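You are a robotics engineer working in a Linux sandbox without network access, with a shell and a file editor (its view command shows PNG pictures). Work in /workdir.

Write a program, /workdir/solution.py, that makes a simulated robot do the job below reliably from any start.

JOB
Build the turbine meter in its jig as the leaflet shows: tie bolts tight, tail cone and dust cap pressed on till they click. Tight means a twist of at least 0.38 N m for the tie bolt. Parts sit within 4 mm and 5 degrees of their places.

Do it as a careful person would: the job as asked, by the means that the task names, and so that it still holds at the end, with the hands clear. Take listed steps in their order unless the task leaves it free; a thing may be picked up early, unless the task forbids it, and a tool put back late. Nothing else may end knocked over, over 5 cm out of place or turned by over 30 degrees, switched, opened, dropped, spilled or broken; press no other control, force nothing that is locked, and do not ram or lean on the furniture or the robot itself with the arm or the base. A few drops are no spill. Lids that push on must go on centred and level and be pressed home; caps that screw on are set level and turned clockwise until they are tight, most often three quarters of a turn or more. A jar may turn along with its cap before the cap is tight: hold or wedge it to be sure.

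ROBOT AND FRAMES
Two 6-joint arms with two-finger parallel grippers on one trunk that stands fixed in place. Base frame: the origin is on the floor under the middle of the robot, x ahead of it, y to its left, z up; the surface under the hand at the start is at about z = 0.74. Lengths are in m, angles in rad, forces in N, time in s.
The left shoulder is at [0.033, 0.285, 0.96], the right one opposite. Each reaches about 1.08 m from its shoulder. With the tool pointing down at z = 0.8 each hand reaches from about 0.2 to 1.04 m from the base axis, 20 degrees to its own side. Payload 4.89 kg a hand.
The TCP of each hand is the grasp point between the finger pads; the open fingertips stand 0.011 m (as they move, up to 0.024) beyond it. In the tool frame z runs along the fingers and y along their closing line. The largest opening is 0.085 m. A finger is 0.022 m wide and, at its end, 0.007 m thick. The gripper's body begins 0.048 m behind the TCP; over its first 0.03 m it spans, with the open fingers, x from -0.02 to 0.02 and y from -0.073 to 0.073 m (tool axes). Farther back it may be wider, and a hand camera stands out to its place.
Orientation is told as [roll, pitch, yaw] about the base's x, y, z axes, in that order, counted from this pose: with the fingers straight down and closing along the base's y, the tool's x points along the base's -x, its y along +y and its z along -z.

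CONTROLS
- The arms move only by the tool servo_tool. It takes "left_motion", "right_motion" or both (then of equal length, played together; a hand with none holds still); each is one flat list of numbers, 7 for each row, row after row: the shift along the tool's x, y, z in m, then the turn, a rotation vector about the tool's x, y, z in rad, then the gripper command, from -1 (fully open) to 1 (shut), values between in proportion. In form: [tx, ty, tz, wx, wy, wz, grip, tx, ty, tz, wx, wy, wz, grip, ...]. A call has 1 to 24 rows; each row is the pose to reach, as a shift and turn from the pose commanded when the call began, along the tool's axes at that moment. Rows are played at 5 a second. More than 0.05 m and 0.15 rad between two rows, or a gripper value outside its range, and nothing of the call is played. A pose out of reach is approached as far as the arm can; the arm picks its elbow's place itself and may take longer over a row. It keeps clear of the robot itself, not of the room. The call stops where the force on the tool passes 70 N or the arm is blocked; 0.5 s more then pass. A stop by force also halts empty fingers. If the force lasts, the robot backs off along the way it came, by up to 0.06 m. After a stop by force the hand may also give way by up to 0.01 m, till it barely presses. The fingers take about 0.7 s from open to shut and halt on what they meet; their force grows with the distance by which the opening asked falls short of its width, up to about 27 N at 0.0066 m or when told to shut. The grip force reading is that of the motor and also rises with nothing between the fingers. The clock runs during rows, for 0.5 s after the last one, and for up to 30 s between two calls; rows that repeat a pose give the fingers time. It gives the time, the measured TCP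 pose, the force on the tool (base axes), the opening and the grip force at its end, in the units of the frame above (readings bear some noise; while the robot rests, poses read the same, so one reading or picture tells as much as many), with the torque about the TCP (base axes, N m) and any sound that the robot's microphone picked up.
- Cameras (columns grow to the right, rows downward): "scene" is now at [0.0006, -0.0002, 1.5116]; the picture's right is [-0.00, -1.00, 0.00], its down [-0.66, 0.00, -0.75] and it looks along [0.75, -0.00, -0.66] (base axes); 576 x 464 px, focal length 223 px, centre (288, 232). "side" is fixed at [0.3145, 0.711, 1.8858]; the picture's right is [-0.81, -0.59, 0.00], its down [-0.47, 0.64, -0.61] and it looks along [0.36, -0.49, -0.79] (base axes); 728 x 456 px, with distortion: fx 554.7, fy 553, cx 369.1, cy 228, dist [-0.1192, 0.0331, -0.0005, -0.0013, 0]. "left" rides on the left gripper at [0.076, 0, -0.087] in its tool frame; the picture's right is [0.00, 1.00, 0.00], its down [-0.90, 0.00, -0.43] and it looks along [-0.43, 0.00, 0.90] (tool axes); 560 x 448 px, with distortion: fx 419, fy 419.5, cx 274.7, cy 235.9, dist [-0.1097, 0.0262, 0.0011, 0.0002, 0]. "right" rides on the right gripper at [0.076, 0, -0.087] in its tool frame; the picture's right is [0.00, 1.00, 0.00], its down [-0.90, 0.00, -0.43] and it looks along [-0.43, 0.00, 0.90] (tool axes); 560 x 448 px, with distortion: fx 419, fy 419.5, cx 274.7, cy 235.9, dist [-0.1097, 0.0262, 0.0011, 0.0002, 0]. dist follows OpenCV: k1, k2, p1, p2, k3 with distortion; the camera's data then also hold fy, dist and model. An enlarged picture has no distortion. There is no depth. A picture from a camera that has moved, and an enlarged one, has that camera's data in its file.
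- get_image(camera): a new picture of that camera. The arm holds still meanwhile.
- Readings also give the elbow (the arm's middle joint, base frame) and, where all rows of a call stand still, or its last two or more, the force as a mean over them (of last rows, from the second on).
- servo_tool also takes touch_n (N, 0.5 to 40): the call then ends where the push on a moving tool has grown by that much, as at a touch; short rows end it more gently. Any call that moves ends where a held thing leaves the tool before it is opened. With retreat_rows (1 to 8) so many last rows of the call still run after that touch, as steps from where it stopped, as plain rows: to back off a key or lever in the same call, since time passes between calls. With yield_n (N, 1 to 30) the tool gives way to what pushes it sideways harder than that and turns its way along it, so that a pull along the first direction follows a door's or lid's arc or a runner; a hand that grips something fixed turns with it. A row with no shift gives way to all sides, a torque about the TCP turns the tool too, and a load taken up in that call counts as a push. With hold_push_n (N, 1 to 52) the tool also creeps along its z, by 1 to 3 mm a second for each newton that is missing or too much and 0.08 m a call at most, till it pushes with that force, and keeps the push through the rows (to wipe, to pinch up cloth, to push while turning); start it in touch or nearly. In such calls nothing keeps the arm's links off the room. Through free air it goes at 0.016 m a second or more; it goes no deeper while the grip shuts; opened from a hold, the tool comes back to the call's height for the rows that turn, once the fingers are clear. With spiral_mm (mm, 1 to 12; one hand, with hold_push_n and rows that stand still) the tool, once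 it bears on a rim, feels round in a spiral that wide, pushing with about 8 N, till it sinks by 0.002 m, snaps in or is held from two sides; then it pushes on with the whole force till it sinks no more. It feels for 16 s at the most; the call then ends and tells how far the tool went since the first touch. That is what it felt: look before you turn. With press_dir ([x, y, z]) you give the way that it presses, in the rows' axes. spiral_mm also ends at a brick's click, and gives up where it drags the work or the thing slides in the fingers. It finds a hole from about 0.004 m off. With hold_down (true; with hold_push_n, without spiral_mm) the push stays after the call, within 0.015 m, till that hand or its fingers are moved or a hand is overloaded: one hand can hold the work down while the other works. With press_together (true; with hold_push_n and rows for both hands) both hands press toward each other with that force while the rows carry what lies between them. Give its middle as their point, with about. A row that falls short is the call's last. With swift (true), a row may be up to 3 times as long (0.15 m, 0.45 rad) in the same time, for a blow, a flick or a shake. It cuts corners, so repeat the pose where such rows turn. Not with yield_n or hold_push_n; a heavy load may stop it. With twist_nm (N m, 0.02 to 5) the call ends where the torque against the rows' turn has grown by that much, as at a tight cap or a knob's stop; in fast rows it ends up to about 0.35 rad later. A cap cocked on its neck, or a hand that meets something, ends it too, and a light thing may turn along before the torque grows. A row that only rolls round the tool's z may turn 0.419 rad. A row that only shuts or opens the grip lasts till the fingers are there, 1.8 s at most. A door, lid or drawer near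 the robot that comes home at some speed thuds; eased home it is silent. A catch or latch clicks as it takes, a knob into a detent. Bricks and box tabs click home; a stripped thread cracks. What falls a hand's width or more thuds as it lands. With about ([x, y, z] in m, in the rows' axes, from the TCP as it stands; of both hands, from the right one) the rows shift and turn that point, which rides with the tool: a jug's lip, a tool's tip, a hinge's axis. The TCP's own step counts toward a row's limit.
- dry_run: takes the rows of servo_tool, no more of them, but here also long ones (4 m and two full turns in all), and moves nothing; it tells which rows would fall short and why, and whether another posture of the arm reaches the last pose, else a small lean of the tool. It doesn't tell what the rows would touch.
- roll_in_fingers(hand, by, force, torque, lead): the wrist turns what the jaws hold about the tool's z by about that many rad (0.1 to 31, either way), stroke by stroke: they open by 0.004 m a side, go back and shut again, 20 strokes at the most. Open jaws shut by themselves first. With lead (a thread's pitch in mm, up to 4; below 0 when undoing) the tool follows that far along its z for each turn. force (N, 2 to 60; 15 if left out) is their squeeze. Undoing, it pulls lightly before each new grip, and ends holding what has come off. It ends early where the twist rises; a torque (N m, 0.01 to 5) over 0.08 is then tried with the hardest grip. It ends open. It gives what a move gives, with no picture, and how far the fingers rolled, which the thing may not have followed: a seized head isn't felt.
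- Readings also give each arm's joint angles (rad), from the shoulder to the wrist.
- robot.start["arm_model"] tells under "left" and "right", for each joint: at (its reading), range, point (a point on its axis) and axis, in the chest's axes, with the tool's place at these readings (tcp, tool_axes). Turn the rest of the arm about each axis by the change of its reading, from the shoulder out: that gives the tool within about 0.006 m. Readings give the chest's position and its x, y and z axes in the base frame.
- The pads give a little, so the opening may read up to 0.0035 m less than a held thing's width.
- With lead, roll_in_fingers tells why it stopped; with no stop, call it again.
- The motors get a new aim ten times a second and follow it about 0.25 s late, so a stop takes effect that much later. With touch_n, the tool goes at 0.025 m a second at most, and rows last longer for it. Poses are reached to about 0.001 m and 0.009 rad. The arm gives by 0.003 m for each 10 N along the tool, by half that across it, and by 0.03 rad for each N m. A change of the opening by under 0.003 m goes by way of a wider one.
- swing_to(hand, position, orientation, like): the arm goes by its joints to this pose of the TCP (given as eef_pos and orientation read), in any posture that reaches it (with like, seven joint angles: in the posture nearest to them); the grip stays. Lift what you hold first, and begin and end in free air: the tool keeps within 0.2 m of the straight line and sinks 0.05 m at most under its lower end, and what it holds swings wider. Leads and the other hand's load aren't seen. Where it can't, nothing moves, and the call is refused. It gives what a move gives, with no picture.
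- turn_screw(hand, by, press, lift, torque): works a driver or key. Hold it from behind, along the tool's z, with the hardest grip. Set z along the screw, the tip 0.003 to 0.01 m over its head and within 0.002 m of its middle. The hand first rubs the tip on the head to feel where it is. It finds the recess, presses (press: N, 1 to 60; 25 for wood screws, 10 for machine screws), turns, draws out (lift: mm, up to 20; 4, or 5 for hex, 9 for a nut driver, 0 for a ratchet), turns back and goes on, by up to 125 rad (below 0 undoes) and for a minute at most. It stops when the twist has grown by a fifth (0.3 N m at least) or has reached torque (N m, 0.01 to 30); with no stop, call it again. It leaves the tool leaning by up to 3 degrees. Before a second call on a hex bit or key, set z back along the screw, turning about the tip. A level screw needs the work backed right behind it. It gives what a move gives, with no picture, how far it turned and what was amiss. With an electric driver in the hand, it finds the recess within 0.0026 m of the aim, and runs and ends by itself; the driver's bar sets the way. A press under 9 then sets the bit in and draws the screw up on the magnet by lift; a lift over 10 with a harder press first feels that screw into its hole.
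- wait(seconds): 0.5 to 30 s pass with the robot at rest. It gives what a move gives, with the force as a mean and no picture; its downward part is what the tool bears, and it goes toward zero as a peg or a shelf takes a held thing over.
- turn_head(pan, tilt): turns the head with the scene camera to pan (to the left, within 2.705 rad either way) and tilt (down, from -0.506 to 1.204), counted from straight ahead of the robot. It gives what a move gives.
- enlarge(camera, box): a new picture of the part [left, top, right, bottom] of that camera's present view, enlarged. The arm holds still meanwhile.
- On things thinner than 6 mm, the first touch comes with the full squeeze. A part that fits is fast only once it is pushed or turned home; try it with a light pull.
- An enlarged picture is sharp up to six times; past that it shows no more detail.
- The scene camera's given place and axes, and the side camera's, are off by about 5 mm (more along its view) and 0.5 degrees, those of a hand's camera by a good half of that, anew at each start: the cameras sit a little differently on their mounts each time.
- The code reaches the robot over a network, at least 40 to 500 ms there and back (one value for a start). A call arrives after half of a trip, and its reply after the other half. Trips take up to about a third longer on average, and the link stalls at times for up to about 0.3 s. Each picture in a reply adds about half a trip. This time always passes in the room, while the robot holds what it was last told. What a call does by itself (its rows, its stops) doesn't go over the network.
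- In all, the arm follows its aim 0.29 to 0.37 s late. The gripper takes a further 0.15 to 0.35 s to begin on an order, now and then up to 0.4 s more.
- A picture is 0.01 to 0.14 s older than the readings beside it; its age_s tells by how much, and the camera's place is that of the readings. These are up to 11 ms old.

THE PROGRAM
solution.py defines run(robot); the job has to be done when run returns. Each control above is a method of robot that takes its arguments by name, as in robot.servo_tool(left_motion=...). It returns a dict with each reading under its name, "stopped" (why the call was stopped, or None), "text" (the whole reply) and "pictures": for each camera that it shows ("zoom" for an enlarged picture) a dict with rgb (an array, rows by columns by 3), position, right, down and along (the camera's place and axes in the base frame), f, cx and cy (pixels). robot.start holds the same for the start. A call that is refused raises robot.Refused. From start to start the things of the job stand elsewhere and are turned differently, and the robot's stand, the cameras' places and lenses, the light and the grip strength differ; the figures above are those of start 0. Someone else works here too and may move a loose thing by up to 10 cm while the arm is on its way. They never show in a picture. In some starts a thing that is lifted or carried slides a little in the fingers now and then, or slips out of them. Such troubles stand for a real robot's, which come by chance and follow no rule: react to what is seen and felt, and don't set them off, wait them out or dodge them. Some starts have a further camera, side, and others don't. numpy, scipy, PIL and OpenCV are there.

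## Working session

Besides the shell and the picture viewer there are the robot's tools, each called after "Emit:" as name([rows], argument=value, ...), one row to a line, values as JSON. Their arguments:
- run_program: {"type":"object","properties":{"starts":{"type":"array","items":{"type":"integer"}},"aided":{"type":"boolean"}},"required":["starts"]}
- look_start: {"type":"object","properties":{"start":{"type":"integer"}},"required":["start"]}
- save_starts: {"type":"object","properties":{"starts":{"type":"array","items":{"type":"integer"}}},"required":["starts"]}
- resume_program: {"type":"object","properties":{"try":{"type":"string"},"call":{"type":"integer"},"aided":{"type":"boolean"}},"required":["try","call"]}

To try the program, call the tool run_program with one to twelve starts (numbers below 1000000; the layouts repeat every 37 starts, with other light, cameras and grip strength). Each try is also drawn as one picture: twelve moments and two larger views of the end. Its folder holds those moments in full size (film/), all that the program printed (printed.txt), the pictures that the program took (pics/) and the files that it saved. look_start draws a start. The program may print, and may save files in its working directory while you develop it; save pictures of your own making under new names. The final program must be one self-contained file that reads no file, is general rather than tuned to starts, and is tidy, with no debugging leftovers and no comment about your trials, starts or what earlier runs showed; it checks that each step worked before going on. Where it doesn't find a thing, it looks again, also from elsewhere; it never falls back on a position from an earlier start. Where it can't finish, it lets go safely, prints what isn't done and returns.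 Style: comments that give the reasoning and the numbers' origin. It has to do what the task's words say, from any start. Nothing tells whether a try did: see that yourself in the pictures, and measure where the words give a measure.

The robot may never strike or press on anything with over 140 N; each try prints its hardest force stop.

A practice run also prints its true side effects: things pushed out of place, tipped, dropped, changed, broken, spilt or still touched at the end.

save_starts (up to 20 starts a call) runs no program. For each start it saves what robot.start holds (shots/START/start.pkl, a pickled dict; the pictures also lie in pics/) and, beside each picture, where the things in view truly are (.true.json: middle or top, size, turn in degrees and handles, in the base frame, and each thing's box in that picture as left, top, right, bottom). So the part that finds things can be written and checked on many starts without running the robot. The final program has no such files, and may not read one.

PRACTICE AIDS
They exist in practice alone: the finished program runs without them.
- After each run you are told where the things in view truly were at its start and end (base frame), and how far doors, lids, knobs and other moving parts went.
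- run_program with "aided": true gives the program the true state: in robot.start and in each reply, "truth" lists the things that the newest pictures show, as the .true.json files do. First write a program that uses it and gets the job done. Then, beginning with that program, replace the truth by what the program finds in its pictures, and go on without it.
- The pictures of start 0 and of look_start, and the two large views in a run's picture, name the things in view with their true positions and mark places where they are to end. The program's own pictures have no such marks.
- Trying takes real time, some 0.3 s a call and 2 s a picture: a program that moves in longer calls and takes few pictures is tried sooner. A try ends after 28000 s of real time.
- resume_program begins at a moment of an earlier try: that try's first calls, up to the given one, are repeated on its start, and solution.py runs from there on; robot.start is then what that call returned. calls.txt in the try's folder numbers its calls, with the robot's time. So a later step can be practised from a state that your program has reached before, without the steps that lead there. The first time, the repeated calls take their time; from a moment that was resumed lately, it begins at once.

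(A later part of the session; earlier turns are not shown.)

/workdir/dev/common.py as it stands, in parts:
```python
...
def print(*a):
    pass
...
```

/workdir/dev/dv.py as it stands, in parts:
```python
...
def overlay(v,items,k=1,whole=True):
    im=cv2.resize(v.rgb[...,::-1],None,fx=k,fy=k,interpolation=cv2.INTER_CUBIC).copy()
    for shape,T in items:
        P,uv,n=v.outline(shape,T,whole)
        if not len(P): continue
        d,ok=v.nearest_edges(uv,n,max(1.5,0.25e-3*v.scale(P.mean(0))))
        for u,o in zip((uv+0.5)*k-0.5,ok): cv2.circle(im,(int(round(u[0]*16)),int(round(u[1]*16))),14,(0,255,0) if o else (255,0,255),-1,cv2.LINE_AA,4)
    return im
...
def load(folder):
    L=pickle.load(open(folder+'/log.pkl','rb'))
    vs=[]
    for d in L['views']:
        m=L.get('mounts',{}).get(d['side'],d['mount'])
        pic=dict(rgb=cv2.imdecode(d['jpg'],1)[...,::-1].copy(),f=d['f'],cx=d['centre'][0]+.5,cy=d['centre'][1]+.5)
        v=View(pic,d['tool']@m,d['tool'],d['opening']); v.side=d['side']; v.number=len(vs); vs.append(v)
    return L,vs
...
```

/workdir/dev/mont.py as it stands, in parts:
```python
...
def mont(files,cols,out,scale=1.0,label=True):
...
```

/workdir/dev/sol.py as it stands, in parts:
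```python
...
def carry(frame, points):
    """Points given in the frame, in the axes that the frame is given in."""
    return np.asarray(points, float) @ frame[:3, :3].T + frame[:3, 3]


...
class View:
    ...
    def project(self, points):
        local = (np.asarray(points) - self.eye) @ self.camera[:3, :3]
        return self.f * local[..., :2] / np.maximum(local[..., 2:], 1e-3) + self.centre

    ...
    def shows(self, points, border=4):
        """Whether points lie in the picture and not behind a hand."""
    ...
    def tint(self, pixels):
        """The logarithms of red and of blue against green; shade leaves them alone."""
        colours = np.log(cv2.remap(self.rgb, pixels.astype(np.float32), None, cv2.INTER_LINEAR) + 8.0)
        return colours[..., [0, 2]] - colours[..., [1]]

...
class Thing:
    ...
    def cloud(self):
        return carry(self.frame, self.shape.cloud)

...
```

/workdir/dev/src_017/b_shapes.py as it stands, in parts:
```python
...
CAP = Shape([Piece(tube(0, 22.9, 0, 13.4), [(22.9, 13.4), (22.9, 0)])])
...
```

```bash
cd /workdir/dev && cat > cap1.py <<'EOF'
from dv import *
ims=[]
import glob
for s in range(12):
    L,vs=load('/workdir/runs/017_start%d'%s)
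    for e in L['events']:
        if e['name']=='dust cap' and e['what']=='locate':
            v=vs[e['view']]; v.camera=e['camera']; v.hands=e['hands']
            pts=carry(e['fit'],CAP.body[0].cloud[::3]); pts=pts[v.shows(pts)]
            px=v.project(pts)
            rgb=np.median(cv2.remap(v.rgb,px[None].astype(np.float32),None,cv2.INTER_LINEAR)[0],0)
            print(s,e['view'],np.median(v.tint(px[None])[0],0),rgb,e['line'][-42:])
            if (s,e['view']) in ((4,228),(2,215),(2,193),(6,148),(6,153),(4,249)):
                im=overlay(v,[(CAP,e['fit'])]); ims.append(im)
mont(ims,3,'/workdir/pics/m.png',0.7)
EOF
export OMP_NUM_THREADS=1 OPENBLAS_NUM_THREADS=1; python3 cap1.py; grep -n "^CAP" -A4 ../src/b_shapes.py
```

```text
2 193 [ 0.49 -0.96] [202. 120.  40.] 91 (949.0 -193.3 748.2 l0.0 y-0) 0.00 #193
2 202 [ 0.51 -1.12] [217.  124.5  27. ] 90 (869.7 -209.8 747.8 l0.6 y-0) 0.00 #202
2 215 [ 0.54 -1.69] [190.5 107.    9. ] 87 (868.9 -210.5 747.9 l0.4 y87) 0.20 #215
2 222 [ 0.52 -1.12] [213.5 123.   26.5] .88 (868.9 -210.7 747.9 l0.5 y0) 0.00 #222
4 228 [ 0.52 -1.82] [160.5  91.    6. ] 90 (926.3 -174.3 747.7 l0.0 y-0) 0.32 #228
4 243 [ 0.38 -0.58] [195. 131.  69.] 3 (926.0 -174.5 761.4 l0.6 y172) 0.00 #243
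4 246 [ 0.7  -1.06] [56.5 22.   1. ]  (757.0 -111.8 770.7 l88.9 y180) 0.00 #246
4 259 [ 0.65 -1.5 ] [82. 35.  1.] 2 (868.2 -117.0 761.8 l0.2 y180) 0.00 #259
5 107 [ 0.45 -1.25] [175.  102.5  13.5] 90 (869.7 -370.3 745.0 l12.5 y0) 0.00 #107
5 118 [ 0.43 -0.9 ] [191. 120.  42.] .90 (840.0 -420.1 740.0 l0.0 y0) 0.00 #118
6 125 [ 0.48 -0.97] [202.  122.   40.5] 91 (930.3 -236.9 748.0 l0.0 y-0) 0.00 #125
6 132 [ 0.42 -0.63] [229.5 148.5  73.5]  (925.7 -236.9 761.5 l0.3 y-180) 0.00 #132
6 135 [ 0.69 -1.06] [62. 26.  1.] 82 (897.4 15.7 771.1 l87.5 y145) 0.00 #135
6 148 [ 0.64 -1.95] [126.5  58.    1. ] 8 (819.6 -170.8 761.8 l0.4 y180) 0.42 #148
6 153 [ 0.59 -1.7 ] [149.5  79.5   4. ] .90 (819.8 -170.8 748.1 l0.2 y8) 0.19 #153
6 160 [ 0.6  -1.74] [143.  76.   3.] .89 (819.6 -170.7 748.4 l0.2 y8) 0.23 #160
6 167 [ 0.65 -1.86] [122.5  57.    1. ] 9 (819.8 -170.9 761.5 l0.4 y180) 0.33 #167
11 199 [ 0.41 -0.73] [185.  120.5  52. ] .93 (761.0 -295.8 747.5 l0.0 y0) 0.00 #199
200:CAP = Shape([Piece(tube(0, 22.9, 0, 13.4), [(22.9, 13.4), (22.9, 0)])])
201-# An M8 thread looks 7.1 to 7.7 mm thick, depending on the angle of view.
202-BOLT = Shape([Piece([(0, 0), (2.8, 0), (3.75, 1), (3.75, 130), (6.5, 130), (6.5, 137.3),
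203-                     (5.8, 138), (0, 138)], [(6.5, 130), (6.5, 137.3)])], blur=0.45)
204-BOLT_HEAD = Shape([Piece([(0, 0), (6.5, 0), (6.5, 7.3), (5.8, 8), (3.8, 8), (0, 6)],
```

View /workdir/pics/m.png

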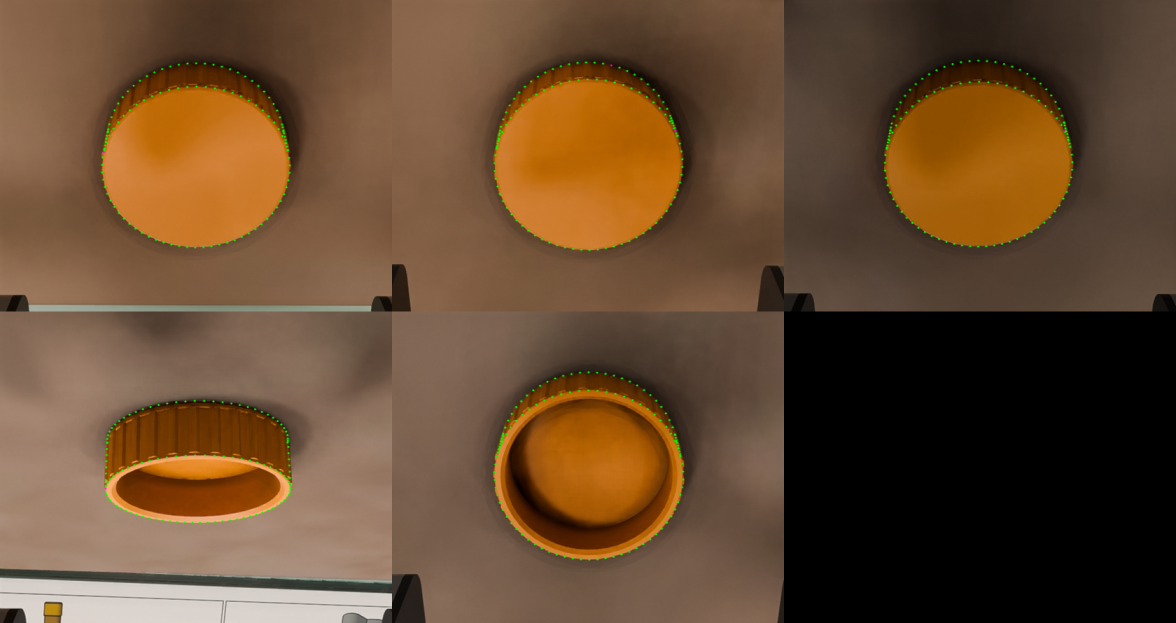

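```bash
cd /workdir && awk '$1>=692' runs/017_start5/notes.txt | grep -v "examine2\|rectify\|hold2" | cut -c1-135
```

```text
  692 check outlet flange 0.82 [0.37 0.09 0.23] 0.08 -0.39 #67
  692 FAILED the key can't be stood in a sleeve
  692 STEP set a tie bolt
  692 plan tie bolt right 27.00 [0.12 0.48] (883.3 -231.0 903.7 l16.0 y30) (877.1 3.5 916.7 l15.8 y30)
  708 locate tie bolt 0.95 (884.9 -229.9 748.0 l0.0 y0) 0.00 #68
  714 down [0.51 0.38 0.12] None
  716 grip 13.00 [-0.20 0.50 -0.30] 24.10
  724 FORCED DROP tie bolt
  724 TROUBLE the tie bolt slipped out of the fingers
  743 examine tie bolt 0.58 (808.5 -102.3 750.3 l88.3 y138) (813.9 -101.4 748.0 l0.0 y0) #69
  765 examine tie bolt 0.71 (808.4 -102.5 750.6 l88.5 y127) (808.5 -102.3 750.3 l88.3 y138) #71
  785 examine tie bolt 0.15 (807.1 -105.7 800.4 l77.6 y-54) (808.4 -102.5 750.6 l88.5 y127) #73
  828 examine tie bolt 0.32 (817.5 -101.0 759.7 l89.3 y-52) (871.0 -55.8 685.5 l0.0 y0) #83
  867 examine tie bolt 0.59 (808.7 -102.5 750.6 l88.5 y127) (817.5 -101.0 759.7 l89.3 y-52) #85
  890 examine tie bolt 0.18 (808.6 -102.7 750.9 l88.6 y127) (808.7 -102.5 750.6 l88.5 y127) #87
  913 examine tie bolt 0.18 (927.4 -13.2 758.7 l89.1 y-119) (844.4 50.9 685.5 l0.0 y0) #89
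  951 examine tie bolt 0.18 (922.1 16.6 821.3 l59.7 y75) (867.9 26.4 685.5 l0.0 y0) #91
  993 examine tie bolt 0.20 (921.1 3.1 796.4 l71.9 y70) (891.4 18.2 685.5 l0.0 y0) #93
 1060 examine tie bolt 0.44 (806.8 -104.0 750.4 l85.5 y121) (867.7 -57.3 685.5 l0.0 y0) #103
 1100 examine tie bolt 0.84 (808.5 -102.6 750.6 l88.4 y122) (806.8 -104.0 750.4 l85.5 y121) #105
 1100 TROUBLE no grasp suits the tie bolt
 1100 FAILED the tie bolt lies where no hand can take it
 1100 STEP set a tie bolt
 1100 TROUBLE no grasp suits the tie bolt
 1100 FAILED the tie bolt lies where no hand can take it
 1100 STEP set a tie bolt
 1100 TROUBLE no grasp suits the tie bolt
 1100 FAILED the tie bolt lies where no hand can take it
 1100 plan dust cap right 59.80 [0.13 0.99] (868.5 -376.9 769.9 l19.9 y44) (835.1 4.7 922.3 l8.0 y15)
 1136 locate dust cap 0.90 (869.7 -370.3 745.0 l12.5 y0) 0.00 #107
 1142 down [-0.21 -0.15 0.41] None
 1144 grip 45.20 [-0.80 0.40 0.40] 24.50
 1153 FORCED DROP dust cap
 1153 TROUBLE the dust cap slipped out of the fingers
 1171 examine dust cap -0.14 (877.5 -340.5 762.5 l88.5 y-1) (869.7 -370.3 745.0 l12.5 y0) #108
 1194 survey dust cap 0.73 (840.0 -420.6 740.0 l0.0 y0)
 1194 plan dust cap right 59.80 [0.12 -0.09] (839.5 -420.5 764.5 l8.0 y-15) (835.1 4.7 921.5 l8.0 y15)
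 1209 locate dust cap 0.90 (840.0 -420.1 740.0 l0.0 y0) 0.00 #118
 1214 down [-0.71 0.64 0.44] None
 1216 grip 45.60 [0.30 0.10 0.20] 23.00
 1224 hold dust cap 0.90 [-0.75 0.07 0.26] [0.19 -0.45 -0.64] #119
 1228 aim [-0.22 0.22 0.42] None
 1232 push 6 [0.55 0.84 -0.37] [-0.30 0.60 3.30] 
 1235 push 20 [1.00 0.98 -2.46] [0.20 -0.40 16.40] heard: snap
 1240 check dust cap 0.96 [0.10 0.61 -1.59] 0.51 -0.00 #120
 1240 plan hex key right 20.80 [0.04 -1.36] (944.0 -327.9 779.5 l30.0 y-90) (866.5 -230.0 825.4 l60.0 y0)
 1247 locate hex key 0.94 (943.6 -251.2 761.2 l89.7 y180) 0.00 #121
 1254 down [0.03 -0.62 -0.55] None
 1255 grip 7.80 [-0.60 0.20 0.10] 24.00
 1268 hold hex key 0.89 [0.00 -0.06 0.23] [-0.09 -0.28 0.13] #122
 1275 aim [-0.12 -0.34 0.95] None
 1285 push 6 [-0.23 -0.45 0.55] [0.10 0.70 4.30] 
 1290 check hex key 0.96 [0.16 0.04 0.87] 1.20 -0.01 #124
 1290 plan hex key right 20.80 [0.09 -0.04] (866.4 -230.1 830.3 l60.0 y1) (944.0 -331.9 779.5 l30.0 y-90)
 1294 locate hex key 0.96 (884.9 -229.9 748.4 l0.0 y90) 0.00 #125
 1301 down [0.16 -0.65 0.39] None
 1303 grip 7.70 [-0.50 -1.00 0.10] 24.00
 1312 FORCED DROP hex key
 1312 TROUBLE the hex key slipped out of the fingers
 1330 examine hex key 0.87 (826.6 -115.4 751.9 l88.4 y-138) (797.1 -130.1 748.0 l0.0 y0) #126
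 1330 plan hex key right 20.80 [0.08 -0.98] (854.6 -145.9 774.0 l2.3 y-47) (944.1 -291.3 784.2 l0.0 y-90)
 1363 locate hex key 0.94 (826.6 -115.7 751.7 l88.6 y-139) 0.00 #128
 1370 down [-0.43 0.04 -0.16] None
 1371 grip 0.10 [-2.40 -0.30 6.40] 14.30
 1374 TROUBLE the fingers didn't get the hex key
 1383 examine hex key 0.95 (826.9 -115.0 750.1 l90.0 y-138) (826.6 -115.7 751.7 l88.6 y-139) #129
 1383 plan hex key right 20.80 [0.08 -0.99] (854.6 -145.2 773.7 l1.4 y-47) (944.1 -291.5 784.6 l0.0 y-90)
 1414 locate hex key 0.96 (826.5 -114.6 749.2 l89.0 y45) 0.00 #131
 1421 down [-0.50 0.34 0.66] None
 1422 grip 0.00 [-2.80 -0.30 7.90] 14.40
 1426 TROUBLE the fingers didn't get the hex key
 1434 examine hex key 0.94 (827.3 -114.7 752.7 l88.7 y-137) (826.5 -114.6 749.2 l89.0 y45) #132
 1434 plan hex key right 20.80 [0.08 -0.99] (855.3 -145.1 773.7 l1.3 y-47) (944.0 -291.4 782.9 l0.0 y-90)
 1465 locate hex key 0.94 (827.5 -114.4 752.6 l88.9 y-138) 0.00 #134
 1472 down [-0.46 -0.43 0.63] None
 1473 grip 0.00 [-1.80 -0.60 8.10] 13.80
 1477 TROUBLE the fingers didn't get the hex key
 1485 examine hex key 0.94 (828.1 -113.9 751.0 l89.5 y-139) (827.5 -114.4 752.6 l88.9 y-138) #135
 1485 plan hex key right 20.80 [0.08 -1.01] (855.4 -144.8 773.7 l1.3 y-48) (944.1 -291.4 784.1 l0.0 y-90)
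 1514 locate hex key 0.93 (828.5 -114.4 751.2 l89.2 y-139) 0.00 #137
 1521 down [-0.22 -0.14 0.48] None
 1522 grip 0.00 [-1.00 -1.80 9.00] 14.40
 1526 TROUBLE the fingers didn't get the hex key
 1534 examine hex key 0.93 (830.5 -111.9 751.2 l89.4 y-140) (828.5 -114.4 751.2 l89.2 y-139) #138
 1534 plan hex key right 20.80 [0.08 -1.02] (857.2 -143.3 773.8 l1.5 y-49) (944.1 -291.4 784.1 l0.0 y-90)
 1559 locate hex key 0.94 (830.2 -111.5 750.5 l89.8 y42) 0.00 #140
 1566 down [-0.16 -0.29 0.22] None
 1567 grip 0.10 [-2.20 -0.80 6.60] 14.70
 1571 TROUBLE the fingers didn't get the hex key
 1579 examine hex key 0.96 (832.1 -110.3 750.4 l89.9 y-142) (830.2 -111.5 750.5 l89.8 y42) #141
 1579 plan hex key right 20.80 [0.08 -1.05] (858.0 -142.1 773.7 l1.6 y-50) (944.1 -291.5 784.4 l0.0 y-90)
 1606 locate hex key 0.93 (831.8 -110.1 750.1 l89.6 y41) 0.00 #143
 1612 down [0.16 0.03 -0.44] None
 1614 grip 0.10 [-1.00 -0.20 7.10] 14.30
 1617 TROUBLE the fingers didn't get the hex key
 1626 examine hex key 0.93 (833.7 -109.1 751.4 l89.3 y-142) (831.8 -110.1 750.1 l89.6 y41) #144
 1626 plan hex key right 20.80 [0.08 -1.07] (859.3 -141.4 773.7 l1.0 y-51) (944.1 -291.4 783.8 l0.0 y-90)
 1656 locate hex key 0.93 (833.5 -108.5 750.8 l90.0 y39) 0.00 #146
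 1662 down [-0.34 0.10 -0.61] None
 1664 grip 0.00 [-1.80 -0.70 6.80] 14.00
 1668 TROUBLE the fingers didn't get the hex key
 1676 examine hex key 0.93 (834.6 -108.3 752.5 l88.6 y-142) (833.5 -108.5 750.8 l90.0 y39) #147
 1676 plan hex key right 20.80 [0.07 -1.07] (860.1 -141.0 773.7 l1.4 y-52) (944.0 -291.4 783.2 l0.0 y-90)
 1698 locate hex key 0.93 (835.0 -108.6 752.3 l88.8 y-143) 0.00 #149
 1704 down [0.34 -0.72 -0.34] None
 1706 grip 7.10 [0.10 -0.10 0.50] 23.80
 1712 hold hex key 0.76 [0.38 0.53 1.59] [-0.25 -1.39 0.59] #150
 1722 aim [0.41 0.71 -0.05] None
 1724 push 6 [0.57 0.86 -0.13] [-0.40 0.20 3.80] 
 1728 check hex key 0.92 [0.10 0.64 -0.12] 1.45 0.28 #152
```

```bash
cd /workdir && sed -n '1,86p;170,193p' /tmp/n6.txt | grep -v examine2 | cut -c1-135
```

```text
  782 STEP set a tie bolt
  782 plan tie bolt right 27.00 [0.12 -0.01] (833.9 -280.1 903.4 l8.0 y-0) (826.9 -45.5 916.4 l8.2 y15)
  796 locate tie bolt 0.90 (835.0 -279.8 748.0 l0.0 y-0) 0.00 #67
  806 down [-0.37 -0.28 -0.33] None
  807 grip 13.20 [-0.70 0.30 0.50] 37.20
  817 FORCED DROP tie bolt
  817 TROUBLE the tie bolt slipped out of the fingers
  836 examine tie bolt 0.48 (773.1 -150.6 751.2 l89.5 y90) (763.6 -150.9 748.0 l0.0 y0) #68
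  857 examine tie bolt 0.75 (772.9 -150.8 750.1 l89.8 y-82) (773.1 -150.6 751.2 l89.5 y90) #70
  883 examine tie bolt 0.53 (773.1 -150.8 750.3 l89.8 y74) (772.9 -150.8 750.1 l89.8 y-82) #72
  883 plan tie bolt left 27.00 [0.11 0.65] (623.5 -150.2 769.1 l29.8 y-0) (830.3 -27.0 910.5 l59.9 y82)
  911 locate tie bolt 0.95 (773.0 -151.0 751.3 l89.9 y-82) 0.00 #74
  918 down [0.23 0.10 0.33] None
  920 grip 11.40 [0.80 -1.00 0.70] 37.20
  932 hold tie bolt 0.82 [0.24 1.73 -0.06] [-0.02 -0.05 -0.64] #75
  947 aim [0.75 -0.40 0.15] None
  957 push 6 [0.51 -0.66 1.19] [0.30 -0.60 0.80] stopped in row 19 (left hand): the force on the tool changed by as much as was asked
  962 check tie bolt 0.91 [0.76 0.13 0.08] 0.03 -0.00 #77
  962 STEP set a tie bolt
  962 plan tie bolt right 27.00 [0.12 0.05] (834.7 -325.1 903.3 l0.0 y-0) (763.0 -8.3 916.3 l0.3 y-15)
  974 locate tie bolt 0.89 (835.1 -325.1 748.0 l0.0 y-0) 0.00 #78
  982 down [0.11 -0.46 0.19] None
  984 grip 11.10 [0.00 0.50 1.90] 36.80
  993 FORCED DROP tie bolt
  993 TROUBLE the tie bolt slipped out of the fingers
 1011 examine tie bolt 0.04 (661.3 -314.5 746.4 l86.7 y140) (776.4 -223.7 748.0 l0.0 y0) #79
 1056 examine tie bolt 0.54 (768.1 -230.4 750.3 l88.3 y-42) (713.6 -271.8 685.5 l0.0 y0) #89
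 1075 examine tie bolt 0.52 (768.2 -230.4 750.5 l88.7 y-42) (768.1 -230.4 750.3 l88.3 y-42) #91
 1095 examine tie bolt 0.71 (768.4 -230.4 750.2 l88.2 y-53) (768.2 -230.4 750.5 l88.7 y-42) #93
 1095 plan tie bolt right 27.00 [0.06 0.78] (654.2 -316.2 775.8 l28.2 y37) (742.6 -2.8 904.5 l60.2 y165)
 1115 locate tie bolt 0.96 (768.1 -230.0 750.9 l88.5 y-53) 0.00 #95
 1121 down [-0.48 0.37 -0.25] None
 1123 grip 12.60 [0.10 0.10 0.60] 37.30
 1136 hold tie bolt 0.90 [0.48 0.36 0.18] [0.02 0.28 0.18] #96
 1152 aim [0.24 -0.09 0.06] None
 1163 push 6 [-0.73 0.53 0.73] [-0.10 0.30 1.40] stopped in row 19 (right hand): the force on the tool changed by as much as was asked
 1168 check tie bolt 0.93 [1.01 0.41 -0.18] 0.44 0.00 #98
 1168 STEP set a tie bolt
 1168 plan tie bolt right 27.00 [0.12 0.11] (834.6 -370.1 903.3 l0.0 y-0) (763.3 -82.8 916.3 l0.2 y15)
 1179 locate tie bolt 0.89 (834.9 -370.2 748.0 l0.0 y-0) 0.00 #99
 1187 down [-0.19 -0.45 -0.32] None
 1188 grip 13.30 [0.10 0.80 0.60] 36.90
 1197 FORCED DROP tie bolt
 1197 TROUBLE the tie bolt slipped out of the fingers
 1215 examine tie bolt 0.50 (763.2 -249.1 751.4 l88.7 y-90) (773.2 -249.2 748.0 l0.0 y0) #100
 1238 examine tie bolt 0.70 (763.2 -249.2 750.6 l88.4 y-90) (763.2 -249.1 751.4 l88.7 y-90) #102
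 1262 examine tie bolt 0.51 (763.2 -249.5 750.3 l88.0 y-98) (763.2 -249.2 750.6 l88.4 y-90) #104
 1262 TROUBLE no grasp suits the tie bolt
 1262 plan tie bolt right 27.00 [0.08 -0.04] (892.7 -249.2 773.8 l1.6 y-0) (788.6 -212.2 775.0 l1.6 y-121)
 1280 locate tie bolt 0.70 (763.3 -249.6 750.5 l88.4 y-90) 0.00 #106
 1288 down [0.41 -0.09 -0.00] None
 1290 grip 13.00 [-0.60 0.50 -0.20] 36.90
 1300 hold tie bolt 0.45 [-8.57 0.38 -1.89] [0.00 0.23 0.05] #107
 1306 hold tie bolt 0.25 [-4.27 0.49 7.84] [0.01 -4.48 0.28] #109
 1312 hold tie bolt 0.38 [7.31 0.11 4.21] [0.00 -2.32 0.04] #111
 1318 hold tie bolt 0.49 [-11.03 0.05 3.99] [0.01 -1.56 0.03] #113
 1318 TROUBLE the tie bolt sits badly in the fingers
 1362 examine tie bolt 0.44 (886.6 -49.3 749.5 l87.9 y-20) (819.9 -160.5 748.0 l0.0 y0) #115
 1385 examine tie bolt 0.61 (886.6 -49.5 750.5 l88.3 y-10) (886.6 -49.3 749.5 l87.9 y-20) #117
 1424 examine tie bolt 0.77 (886.6 -49.2 750.2 l87.9 y-32) (886.6 -49.5 750.5 l88.3 y-10) #119
 1424 plan tie bolt right 27.00 [0.11 0.94] (812.0 -170.8 775.8 l27.9 y58) (763.3 -103.2 904.5 l60.2 y-90)
 1461 locate tie bolt 0.95 (886.9 -49.0 750.8 l88.4 y-32) 0.00 #121
 1468 down [0.47 -0.18 -0.11] None
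 1470 grip 12.70 [0.90 0.00 -0.10] 37.30
 1481 hold tie bolt 0.79 [2.09 -0.82 2.43] [-0.01 2.30 0.03] #122
 1502 aim [0.04 0.91 0.50] None
 1512 push 6 [0.70 -1.15 1.60] [-1.80 -2.40 0.30] stopped in row 19 (right hand): the force on the tool changed by as much as was asked
 1518 check tie bolt 0.90 [0.81 1.20 -0.07] 0.14 0.00 #124
 1518 plan dust cap right 59.80 [0.03 -0.06] (928.7 -237.3 772.3 l0.0 y-0) (784.8 -45.4 921.3 l0.0 y15)
 1526 locate dust cap 0.91 (930.3 -236.9 748.0 l0.0 y-0) 0.00 #125
 1533 down [0.99 -0.40 -0.29] None
 1535 grip 45.20 [-0.20 0.30 -0.40] 36.60
 1543 FORCED DROP dust cap
 2134 plan hex key right 20.80 [0.08 -1.28] (893.6 -378.1 779.5 l30.0 y-90) (816.2 -325.1 825.4 l60.0 y-0)
 2142 locate hex key 0.91 (893.5 -301.3 761.1 l89.9 y180) 0.00 #168
 2150 down [-0.02 0.60 -0.54] None
 2152 grip 7.70 [0.40 -0.60 1.10] 37.30
 2163 hold hex key 0.78 [0.10 0.05 -0.30] [0.01 -0.42 0.68] #169
 2170 aim [0.27 0.12 -1.14] None
 2180 push 6 [-0.17 -0.51 0.89] [-0.10 0.20 1.20] stops so far: 2, the hardest at 146 N | stopped in row 18 (right hand): the force on 
 2185 check hex key 0.93 [0.11 0.06 0.60] 0.60 -0.84 #171
 2185 plan hex key right 20.80 [0.07 0.03] (816.2 -324.9 830.0 l60.0 y-1) (893.6 -382.1 779.5 l30.0 y-90)
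 2190 locate hex key 0.91 (834.8 -325.3 748.6 l0.0 y90) 0.00 #172
 2197 down [-0.16 -0.14 -0.35] None
 2198 grip 7.50 [0.40 0.40 0.00] 36.90
 2207 FORCED DROP hex key
 2207 TROUBLE the hex key slipped out of the fingers
 2224 examine hex key 0.50 (852.8 -241.9 750.8 l90.0 y72) (745.8 -226.3 748.0 l0.0 y0) #173
 2252 examine hex key 0.90 (774.4 -216.1 750.7 l89.6 y-110) (852.8 -241.9 750.8 l90.0 y72) #175
 2252 plan hex key right 20.80 [0.12 -0.38] (809.5 -228.3 773.9 l2.3 y-18) (893.9 -337.7 784.4 l0.0 y-90)
 2282 locate hex key 0.94 (775.1 -216.3 750.8 l89.5 y-110) 0.00 #177
 2289 down [-0.27 0.12 -0.42] None
 2291 grip 0.00 [-1.60 -1.50 6.70] 27.30
 2295 TROUBLE the fingers didn't get the hex key
 2304 END ^^^^^^^^^^^ |   File "solution.py", line 1441, in <genexpr> |     if part.frame is not None or any(self.examine(part, each) f
```

```bash
cd /workdir && for s in 0 1; do grep -B3 -A4 "slipped out\|left the to" runs/017_start$s/notes.txt | grep -v "examine2\|rectify" | head -40 | cut -c1-125; done; grep -c " grip [0-9]" runs/017_start*/notes.txt | tr '\n' ' '; for s in 0 1 2 3 4 7 9 11; do echo; echo -n "$s: "; grep "tip key" runs/017_start$s/notes.txt | tr -d '[]' | awk '{if (($5^2+$6^2+$7^2)>9) printf "%s:(%s %s %s) ", $1,$5,$6,$7}'; done
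```

```text
  327 locate rotor 0.98 (945.8 -181.8 747.9 l0.0 y-0) 0.00 #35
  333 down [-0.09 -0.12 0.29] None
  335 grip 29.80 [-0.20 0.50 -0.50] 26.60
  340 TROUBLE the right arm was stopped on its way: stopped in row 10 (right hand): the held thing left the tool
  359 examine rotor -0.48 (812.5 -66.3 760.6 l44.5 y83) (810.2 -67.6 747.9 l0.0 y0) #36
  390 survey rotor 0.66 (905.8 -147.0 747.9 l0.0 y-0)
  390 plan rotor right 44.00 [0.03 0.10] (905.8 -147.0 774.1 l0.0 y15) (784.9 -44.9 860.1 l0.0 y15)
--
  663 locate outlet flange 0.82 (951.9 284.0 747.9 l0.0 y-1) 0.00 #67
  670 down [0.42 0.19 0.30] None
  672 grip 39.40 [0.10 0.50 0.00] 26.30
  675 TROUBLE the outlet flange slipped out of the fingers
  694 examine outlet flange 0.82 (951.7 283.6 747.5 l0.1 y2) (951.9 284.0 747.9 l0.0 y-1) #68
  694 plan outlet flange left 54.00 [0.05 0.05] (951.2 283.6 787.3 l7.9 y2) (784.4 -44.9 911.7 l8.0 y-0)
  714 locate outlet flange 0.80 (951.6 283.8 747.7 l0.1 y2) 0.00 #70
--
  860 locate tie bolt 0.87 (834.9 -370.2 748.0 l0.0 y-0) 0.00 #81
  865 down [0.30 -0.24 0.64] None
  867 grip 11.30 [0.30 -0.10 1.40] 26.70
  869 TROUBLE the tie bolt slipped out of the fingers
  886 examine tie bolt 0.85 (834.9 -369.3 748.5 l0.1 y-0) (834.9 -370.2 748.0 l0.0 y-0) #82
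  886 plan tie bolt right 27.00 [0.12 0.11] (834.9 -369.5 903.8 l0.1 y-0) (764.3 -82.8 916.2 l0.4 y15)
  905 locate tie bolt 0.93 (834.4 -369.1 748.5 l0.1 y0) 0.00 #84
  371 locate rotor 1.00 (762.9 26.0 747.9 l0.0 y-0) 0.00 #35
  379 down [-0.09 0.65 0.18] None
  380 grip 29.00 [0.70 -0.20 0.50] 34.10
  383 TROUBLE the rotor slipped out of the fingers
  402 examine rotor 0.97 (762.7 24.0 748.5 l2.6 y-0) (762.9 26.0 747.9 l0.0 y-0) #36
  402 plan rotor left 44.00 [0.10 0.10] (763.2 22.9 774.6 l2.6 y-15) (835.5 4.6 860.0 l0.0 y-15)
  425 locate rotor 1.00 (762.2 24.1 748.5 l3.1 y1) 0.00 #38
--
  584 locate clear housing 0.88 (752.1 -170.9 747.9 l0.0 y-0) 0.00 #50
  590 down [-0.85 0.04 0.77] None
  593 grip 48.90 [0.50 -0.50 -0.20] 33.80
  595 TROUBLE the clear housing slipped out of the fingers
  615 examine clear housing 0.53 (751.6 -171.1 748.3 l0.1 y8) (752.1 -170.9 747.9 l0.0 y-0) #51
  650 examine clear housing 0.64 (751.5 -171.1 748.4 l0.1 y8) (751.6 -171.1 748.3 l0.1 y8) #53
--
  871 locate outlet flange 0.81 (945.9 156.2 747.9 l0.0 y-21) 0.00 #67
  879 down [0.36 0.54 0.26] None
  881 grip 40.00 [-0.90 0.70 -0.10] 33.60
  884 TROUBLE the outlet flange slipped out of the fingers
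  904 examine outlet flange 0.83 (945.7 156.2 748.0 l0.0 y-21) (945.9 156.2 747.9 l0.0 y-21) #68
  904 plan outlet flange left 54.00 [0.03 -0.23] (945.2 156.4 787.7 l8.0 y-21) (835.2 5.0 911.6 l8.0 y-0)
  925 locate outlet flange 0.83 (945.6 156.6 748.0 l0.1 y-21) 0.00 #70
--
 2393 tip2 key #207
 2393 tip key 0.51 [0.53 -0.58 12.19] #206
 2401 TROUBLE the right arm was stopped on its way: stopped in row 22 (right hand): the held thing left the tool
 2420 examine hex key 0.11 (881.1 -289.5 802.0 l86.8 y9) (864.6 -200.0 747.9 l0.0 y0) #208
 2463 examine hex key 0.28 (791.2 -232.9 749.5 l89.9 y-25) (772.5 -193.0 703.9 l0.0 y0) #218
runs/017_start0/notes.txt:23 runs/017_start1/notes.txt:24 runs/017_start10/notes.txt:20 runs/017_start11/notes.txt:26 runs/017_start2/notes.txt:23 runs/017_start3/notes.txt:19 runs/017_start4/notes.txt:23 runs/017_start5/notes.txt:27 runs/017_start6/notes.txt:27 runs/017_start7/notes.txt:30 runs/017_start8/notes.txt:28 runs/017_start9/notes.txt:31 
0: 1122:(-0.32 0.05 -5.16) 1490:(1.32 2.84 11.39) 1495:(-0.30 3.98 12.96) 1501:(-4.75 0.27 -6.16) 
1: 1768:(0.14 0.17 -4.32) 2279:(-0.39 -0.09 -3.76) 2384:(1.61 -0.61 11.61) 2388:(1.29 -0.62 12.32) 2393:(0.53 -0.58 12.19) 
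2: 
3: 1114:(-0.25 -0.00 -4.66) 
4: 
7: 1368:(-0.38 -0.17 -4.05) 1972:(-6.30 -0.28 3.62) 1978:(-0.46 -2.76 -1.39) 1984:(3.16 -0.06 11.37) 
9: 1460:(5.34 0.14 5.17) 1466:(3.34 0.07 3.04) 1489:(2.80 -0.04 9.45) 1501:(-0.34 -0.03 -7.95) 1614:(3.65 0.04 3.57) 1621:(3.08 0.03 2.34) 1638:(-2.15 0.06 -2.14) 1648:(3.89 0.00 3.44) 
11: 1386:(-0.46 -0.04 -7.43) 1689:(-0.26 -0.10 -5.28) 1716:(-0.03 0.05 -5.40) 
```

```bash
cd /workdir && for s in 0 1 2 3 4 7 11; do echo -n "$s: "; awk '$2=="stroke"{printf " |%s ", $1} $2=="run"{printf "%s", ($3=="IN"?($4=="True"?"E":"i"):"o")} $2=="hold"&&$3=="hex"{printf "h"}' runs/017_start$s/notes.txt; echo; done; awk '$1>=1255 && $1<=1400' runs/017_start7/notes.txt | grep -v "rectify\|tip2" | cut -c1-110; sed -n '692,720p' runs/017_start11/notes.txt | cut -c1-130
```

```text
0: h |1007 iiiiiiiiiiiiiiih |1385 EEoE |1485 hhhh
1: h |1201 iioiooiiiooooiiiiiEEEoEoo |1766 hh |1824 iiiooooooiiiiiiiEoooohh |2341 E |2377 
2: h |890 iooioooiooiiiiooioiiEEEE |1403 iiiiiiiiih |1686 iEEE |1804 oiiiiiiiiiEEE |2134 E |2157 o |2180 Eh
3: hhhhh |948 iiiiiiiiooE |1318 iiiiiiiEE |1628 
4: hh |940 iiiiiiiiiioiiiEEEEE |1364 oioooiiiooiiiiooooiiooEEE |1866 iiiiiiiiiiihh |2136 iiEEE |2273 E |2298 E |2315 ohhh
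7: h |1076 ioooooiioiiiiiiiiEEEE |1549 iiiiiiiih |1819 iiEEE |1970 h |2033 h |2094 h |2157 h |2222 h |2283 h |2343 h |2406 h |2468 h |2530 h |2594 h
11: hh |1126 iiioiiiiihh |1464 iiEoE |1625 iioh |1769 iiiiiiEE |2021 ioooooiiihhh |2355 iiEEohhhhh
 1258 head bolt [-0.23 0.64 -0.58] (43.1 -0.1 141.3 l0.0 y-0)
 1258 tip key 0.74 [0.21 0.04 -0.09] #118
 1258 grip is [-0.51 0.34 2.31] 1.12
 1271 set [0.14 -0.35 0.18]
 1275 run out False 126.20 [0.36 -0.76 -0.92] [0.60 -1.80 3.60] 0.00
 1280 head bolt [0.26 0.77 -0.17] (43.3 -0.0 141.1 l0.0 y-0)
 1280 tip key 0.74 [0.15 -0.08 -0.09] #120
 1280 grip is [-0.51 0.34 2.40] 1.19
 1293 set [0.59 0.53 -0.05]
 1297 run IN False 126.16 [0.55 -1.01 -4.86] [-0.50 -2.40 2.20] 0.00
 1302 head bolt [-0.18 0.03 -0.50] (43.2 -0.0 140.6 l0.0 y-0)
 1302 tip key 0.73 [0.22 0.11 -0.16] #122
 1302 grip is [-0.51 0.34 2.54] 1.34
 1316 set [-0.51 -0.03 -0.09]
 1320 run IN False 125.95 [0.30 -1.53 -5.13] [-1.10 -1.40 4.20] 0.00
 1325 head bolt [-0.10 0.13 -0.29] (43.1 0.1 140.3 l0.0 y-0)
 1325 tip key 0.70 [0.23 -0.03 0.03] #124
 1325 grip is [-0.51 0.34 2.50] 1.47
 1337 set [-0.37 0.56 -0.02]
 1342 run IN False 126.18 [0.37 -1.19 -4.86] [0.80 -3.10 2.80] 0.00
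 1346 head bolt [-0.00 0.04 -0.34] (43.0 0.2 140.0 l0.0 y-0)
 1346 tip key 0.74 [-0.15 0.05 -0.25] #126
 1346 grip is [-0.51 0.34 2.76] 1.39
 1358 set [0.27 -0.14 -4.84]
 1363 run IN False 126.00 [0.22 -1.65 -5.23] [0.90 -0.90 3.40] 0.00
 1368 head bolt [0.09 -0.19 -0.75] (43.1 -0.0 139.2 l0.0 y-0)
 1368 tip key 0.74 [-0.38 -0.17 -4.05] #128
 1368 grip is [-0.51 0.34 6.83] 1.14
 1381 set [0.14 0.00 -4.28]
 1385 run IN False 125.75 [0.47 -1.32 -5.03] [-0.20 -1.90 2.60] 0.00
 1390 head bolt [0.04 0.08 -0.10] (43.2 0.1 139.1 l0.0 y-0)
 1390 tip key 0.73 [0.21 0.18 -0.16] #130
 1390 grip is [-0.51 0.34 6.97] 1.30
 1400 set [-0.06 0.08 -4.72]
 2576 STEP fit the dust cap
 2576 plan dust cap right 59.80 [0.11 0.01] (760.5 -295.1 771.8 l0.0 y0) (786.3 -145.2 920.8 l0.0 y15)
 2583 locate dust cap 0.93 (761.0 -295.8 747.5 l0.0 y0) 0.00 #199
 2589 down [-0.55 -0.64 -0.02] None
 2592 grip 45.30 [0.70 0.30 0.70] 36.10
 2597 hold dust cap 0.89 [-0.76 -0.09 0.46] [-0.20 -0.28 -0.02] #200
 2604 aim [0.26 0.59 -0.46] None
 2607 push 6 [-0.31 -0.80 -0.76] [1.00 0.10 4.10] 
 2611 push 20 [0.37 -0.10 -2.25] [-0.10 1.00 19.90] heard: snap
 2616 check dust cap 0.90 [-0.19 -0.16 -1.72] 1.39 -0.00 #201
 2616 STEP put the hex key back
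 2616 plan hex key right 20.80 [0.07 -0.06] (817.0 -422.0 829.0 l60.0 y-15) (894.1 -481.7 779.0 l30.0 y-90)
 2622 locate hex key 0.45 (835.5 -425.3 747.6 l0.0 y88) 0.00 #202
 2622 plan hex key right 20.80 [0.07 0.11] (817.1 -424.7 829.1 l60.0 y-2) (894.1 -481.7 779.0 l30.0 y-90)
 2626 locate hex key 0.83 (835.6 -425.5 748.4 l0.0 y75) 0.00 #203
 2626 plan hex key right 20.80 [0.07 -0.06] (817.8 -420.6 829.8 l60.0 y-15) (894.1 -481.7 779.0 l30.0 y-90)
 2630 locate hex key 0.94 (835.9 -425.6 748.4 l0.0 y75) 0.00 #204
 2637 down [-0.70 -0.03 0.67] None
 2639 grip 7.20 [0.60 1.90 -0.80] 36.80
 2647 rectify mark 0.85 [-0.37 0.79 0.00] #206
 2647 rectify mark 0.70 [-0.21 -0.30 -0.00] #205
 2647 hold2 hex key #206
 2647 hold hex key 0.21 [-0.22 0.60 4.46] [-0.06 -3.49 0.78] #205
 2650 rectify mark 0.84 [-0.40 0.78 0.00] #208
 2650 rectify mark 0.67 [-0.76 -0.06 -0.00] #207
 2650 hold2 hex key #208
 2650 hold hex key 0.64 [-0.32 1.12 -0.22] [-0.71 -0.17 0.51] #207
 2661 aim [-0.52 0.04 -0.41] None
 2663 push 6 [1.28 0.60 -0.48] [-1.70 0.00 3.40] 
```

```bash
cd /workdir && awk '$1>=800 && $1<=948' runs/017_start3/notes.txt | grep -v "hold2" | cut -c1-100 | tail -42; awk '$1>=2515 && $1<=2576' runs/017_start11/notes.txt | grep -v "hold2" | cut -c1-100; sed -n '150,219p' src/b_shapes.py
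```

```text
  802 push 6 [-1.05 0.75 0.82] [0.40 0.40 0.90] stopped in row 19 (right hand): the force on the too
  808 check tie bolt 0.95 [-0.92 -0.03 0.22] 0.36 0.00 #68
  808 STEP tighten the tie bolts
  808 plan hex key right 20.80 [0.08 -1.02] (436.0 -828.6 779.0 l30.0 y-135) (413.2 -749.5 824.9 l60
  817 locate hex key 0.93 (490.0 -773.6 760.7 l89.7 y135) 0.00 #69
  824 down [-0.55 -0.20 -0.03] None
  825 grip 7.70 [-1.00 -0.70 0.80] 23.70
  838 rectify mark 0.68 [1.27 2.71 0.00] #71
  838 rectify mark 0.89 [0.04 0.13 -0.00] #70
  838 hold hex key 0.75 [0.69 -0.08 0.00] [0.16 -0.28 0.57] #70
  847 aim [-0.29 0.93 -0.24] None
  849 push 6 [0.77 1.15 55.29] [-0.30 0.30 1.60] stopped in row 5 (right hand): the force on the too
  852 rectify mark 0.68 [1.24 2.71 0.00] #73
  852 rectify mark 0.93 [0.01 0.24 -0.00] #72
  852 hold hex key 0.75 [0.19 -0.00 -0.16] [-0.03 0.27 -0.06] #72
  861 aim [0.39 0.13 -0.37] None
  863 push 6 [-0.21 -0.30 54.23] [1.70 0.30 -0.20] stopped in row 6 (right hand): the force on the t
  866 rectify mark 0.70 [1.28 2.77 0.00] #75
  866 rectify mark 0.91 [-0.04 0.44 -0.00] #74
  866 hold hex key 0.79 [0.26 0.07 -0.18] [0.21 -0.05 0.18] #74
  875 aim [-0.05 -0.27 -0.03] None
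  884 push 6 [-0.30 -0.78 7.70] [0.00 -1.00 -3.20] stopped in row 13 (right hand): the force on the 
  890 rectify mark 0.70 [1.12 2.84 0.00] #77
  890 rectify mark 0.94 [0.13 0.45 -0.00] #76
  890 hold hex key 0.77 [0.16 0.36 -0.24] [-0.86 0.38 -0.69] #76
  899 aim [0.01 -0.44 -0.12] None
  901 push 6 [-0.20 -0.86 55.07] [1.50 -0.50 1.40] stopped in row 5 (right hand): the force on the t
  905 rectify mark 0.68 [1.14 2.78 0.00] #79
  905 rectify mark 0.92 [0.04 0.44 -0.00] #78
  905 hold hex key 0.82 [0.01 -0.45 0.16] [0.36 -0.07 0.38] #78
  914 aim [-0.02 -0.13 -0.85] None
  924 push 6 [0.73 -0.50 0.08] [0.30 -0.80 1.10] stopped in row 18 (right hand): the force on the to
  930 check hex key 0.95 [0.21 -0.19 1.24] 0.19 2.56 #80
  930 plan hex key right 20.80 [0.04 -0.57] (431.5 -741.9 837.1 l30.0 y-85) (431.6 -741.7 836.0 l30.
  936 locate hex key 0.81 (431.7 -749.2 748.7 l0.0 y91) 0.00 #81
  943 down [-0.29 -1.03 0.37] None
  945 grip 6.30 [-1.80 0.10 0.90] 22.50
  948 stroke right -82.00 246.00
 2515 ease -144.80 0.01 6.00
 2515 run out True 102.80 [-0.34 0.45 -1.17] [0.50 0.80 0.70] 0.49
 2524 rectify mark 0.80 [-0.22 0.80 0.00] #193
 2524 rectify mark 0.86 [0.00 -0.01 -0.00] #192
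 2524 hold hex key 0.62 [-0.04 0.06 0.06] [-0.04 -0.64 -0.11] #192
 2533 aim [0.18 -0.44 -0.01] None
 2535 push 6 [0.38 -0.34 54.79] [-0.20 -0.60 1.10] stopped in row 6 (right hand): the force on the t
 2539 rectify mark 0.82 [-0.35 0.71 0.00] #195
 2539 rectify mark 0.84 [0.18 0.25 -0.00] #194
 2539 hold hex key 0.69 [0.26 -0.12 0.16] [0.03 -0.08 0.16] #194
 2548 aim [0.40 -0.57 0.01] None
 2550 push 6 [-0.00 -0.37 54.51] [0.70 0.60 0.60] stopped in row 6 (right hand): the force on the to
 2554 rectify mark 0.81 [-0.35 0.81 0.00] #197
 2554 rectify mark 0.76 [0.01 0.11 -0.00] #196
 2554 hold hex key 0.69 [-0.15 0.34 -0.37] [-0.42 -0.16 -0.22] #196
 2561 aim [-0.03 -0.31 -0.95] None
 2571 push 6 [-0.24 -0.87 0.55] [0.20 -0.20 0.60] stopped in row 18 (right hand): the force on the t
 2576 check hex key 0.87 [-0.31 -1.71 -0.08] 0.28 -0.02 #198
 2576 STEP fit the dust cap
 2576 plan dust cap right 59.80 [0.11 0.01] (760.5 -295.1 771.8 l0.0 y0) (786.3 -145.2 920.8 l0.0 y1


def bent_hexagon(long, short, bend, corner):
    """The hex key, standing on its long arm, with the short one along x."""
    tilts = np.r_[0, 0, 30, 60, 90, 90] * DEG
    path = np.c_[bend - bend * np.cos(tilts), 0 * tilts, long - bend + bend * np.sin(tilts)]
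    path[0, 2], path[-1, 0] = 0, short
    rings = [spot + hexagon(corner) @ turn([0, tilt, 0]).T for spot, tilt in zip(path, tilts)]
    lines = [(a[k], b[k]) for a, b in zip(rings, rings[1:]) for k in range(6)]
    lines += [ring[k:k + 2] for ring in (rings[0], rings[-1]) for k in range(6)]
    rods = [Piece(tube(0, 0.87 * corner, 0, np.linalg.norm(b - a)), [], a, swing(UP, unit(b - a)))
            for a, b in zip(path, path[1:])]
    return Shape([], lines=lines, period=2 * np.pi, hull=rods, blur=0.45)


def hexagon_end(corner, length):
    """The key's tip. Its end face is dotted densely, since that alone fixes it lengthwise."""
    ring = hexagon(corner)
    dots = np.vstack([np.linspace(a, b, 7, False) for a, b in zip(ring, ring[1:])] + [ring[:1]])
    lines = [(spot, spot + length * UP) for spot in ring[:6]] + list(zip(dots, dots[1:]))
    return Shape([], lines=lines, period=2 * np.pi,
                 hull=[Piece(tube(0, 0.87 * corner, 0, length), [])])


BOLT_CIRCLE = 43 * MM
LUG_ANGLES = np.array([0, 120, -120]) * DEG
ALONG_X = turn([0, np.pi / 2, 0])

BASE = Shape([Piece(tube(16.3, 29, 0, 14), [(29, 14)]), spigot(14)], **lugs(14, 7, 3.9, 3))
GASKET = Shape([Piece(tube(20, 25, 0, 4), [(20, 4), (25, 3.8), (25, 0.3)])])
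SPOOL = Shape([Piece(tube(16.3, 25, 0, 29.7), [(25, 29.7), (25, 0)]), spigot(30)])
STRAIGHTENER = Shape([Piece(tube(0, 15.8, 0.6, 29.6),
                            [(15.8, 29.6), (14.4, 30), (8, 30), (7, 30)])])
CARRIER = Shape([Piece(tube(16.3, 25, 0, 13.8), [(25, 13.8), (25, 0)]), spigot(14),
                 Piece([(0, 16), (6, 16), (6, 25.5), (2.5, 25.5), (2.5, 63), (1.5, 64), (0, 64)],
                       [(6, 25.5)])])
BEARING = Shape([Piece([(2.7, 0), (8, 0), (8, 7.7), (3.8, 8), (2.7, 6.9)],
                       [(8, 7.7), (6.6, 8), (4.8, 8), (3.8, 8), (2.7, 6.9), (8, 0)])])
ROTOR = Shape([Piece([(2.7, 0), (8, 0), (8, 14), (3.8, 14), (2.7, 12.9)],
                     [(8, 14), (3.8, 14), (2.7, 12.9)])],
              hull=[Piece(tube(7, 15, 0.5, 13), [])])  # the blades
CONE = Shape([Piece([(0, 0), (8, 0), (8, 11.5), (6.2, 15), (2, 18), (0, 18)], [(8, 0), (8, 7.5)])])
HOUSING = Shape([Piece(tube(16.3, 29, 0, 9.5), [(29, 9.5), (16.3, 9.5), (25, 9.5)]),
                 Piece(tube(16.3, 25, 9.5, 49.3), [(25, 49.3)], clear=True), spigot(50)])
COLLAR = Shape([Piece(tube(25.6, 29.5, 0, 14), [(29.5, 14), (25.6, 14)])],
               [Piece([(0, 0), (5, 0), (5, 11), (5.9, 11), (5.9, 20), (4.9, 21), (0, 21)], [(5.9, 11)],
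                      (29.5, 0, 7), ALONG_X)], period=2 * np.pi)
FLANGE = Shape([Piece(tube(16.3, 29, 0, 12), [(29, 12)]),
                Piece([(16.3, 12), (20, 12), (20, 34.8), (18.8, 36), (16.3, 36)],
                      [(20, 34.8), (18.8, 36), (16.3, 36), (20, 12)])], **lugs(12, 5.2, 4.2, 1))
CAP = Shape([Piece(tube(0, 22.9, 0, 13.4), [(22.9, 13.4), (22.9, 0)])])
# An M8 thread looks 7.1 to 7.7 mm thick, depending on the angle of view.
BOLT = Shape([Piece([(0, 0), (2.8, 0), (3.75, 1), (3.75, 130), (6.5, 130), (6.5, 137.3),
                     (5.8, 138), (0, 138)], [(6.5, 130), (6.5, 137.3)])], blur=0.45)
BOLT_HEAD = Shape([Piece([(0, 0), (6.5, 0), (6.5, 7.3), (5.8, 8), (3.8, 8), (0, 6)],
                         [(6.5, 0), (3.8, 8)])])
KEY = bent_hexagon(91, 32.5, 10, 3.4)

# The rods, each with its lower end.
RODS = {BOLT: Shape([Piece([(0, 0), (2.8, 0), (3.75, 1), (3.75, 12), (0, 12)], [(3.4, 0.3)])],
                    blur=0.45),
        KEY: hexagon_end(3.4, 12)}
SNAPS = CONE, CAP
REVERSIBLE = GASKET, STRAIGHTENER, BEARING, ROTOR, COLLAR  # the same either way up

JIG_PINS = Shape([], hull=[Piece(tube(0, 3.2, 0, 12), [], about_z(angle) @ [43, y, 0])
                           for angle in LUG_ANGLES for y in (-14.5, 14.5)])
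PEG = Shape([Piece(tube(0, 22, 0, 9), []), Piece(tube(0, 18.5, 9, 15), [(18.5, 15)])])
SLEEVE = Shape([Piece(tube(4.3, 7.9, 0, 55), [(7.9, 55), (4.3, 55)])])
RAIL = Shape([], hull=[Piece(tube(0, 5, 0, 55), [], (-27.5, 0, 5), ALONG_X)])
```

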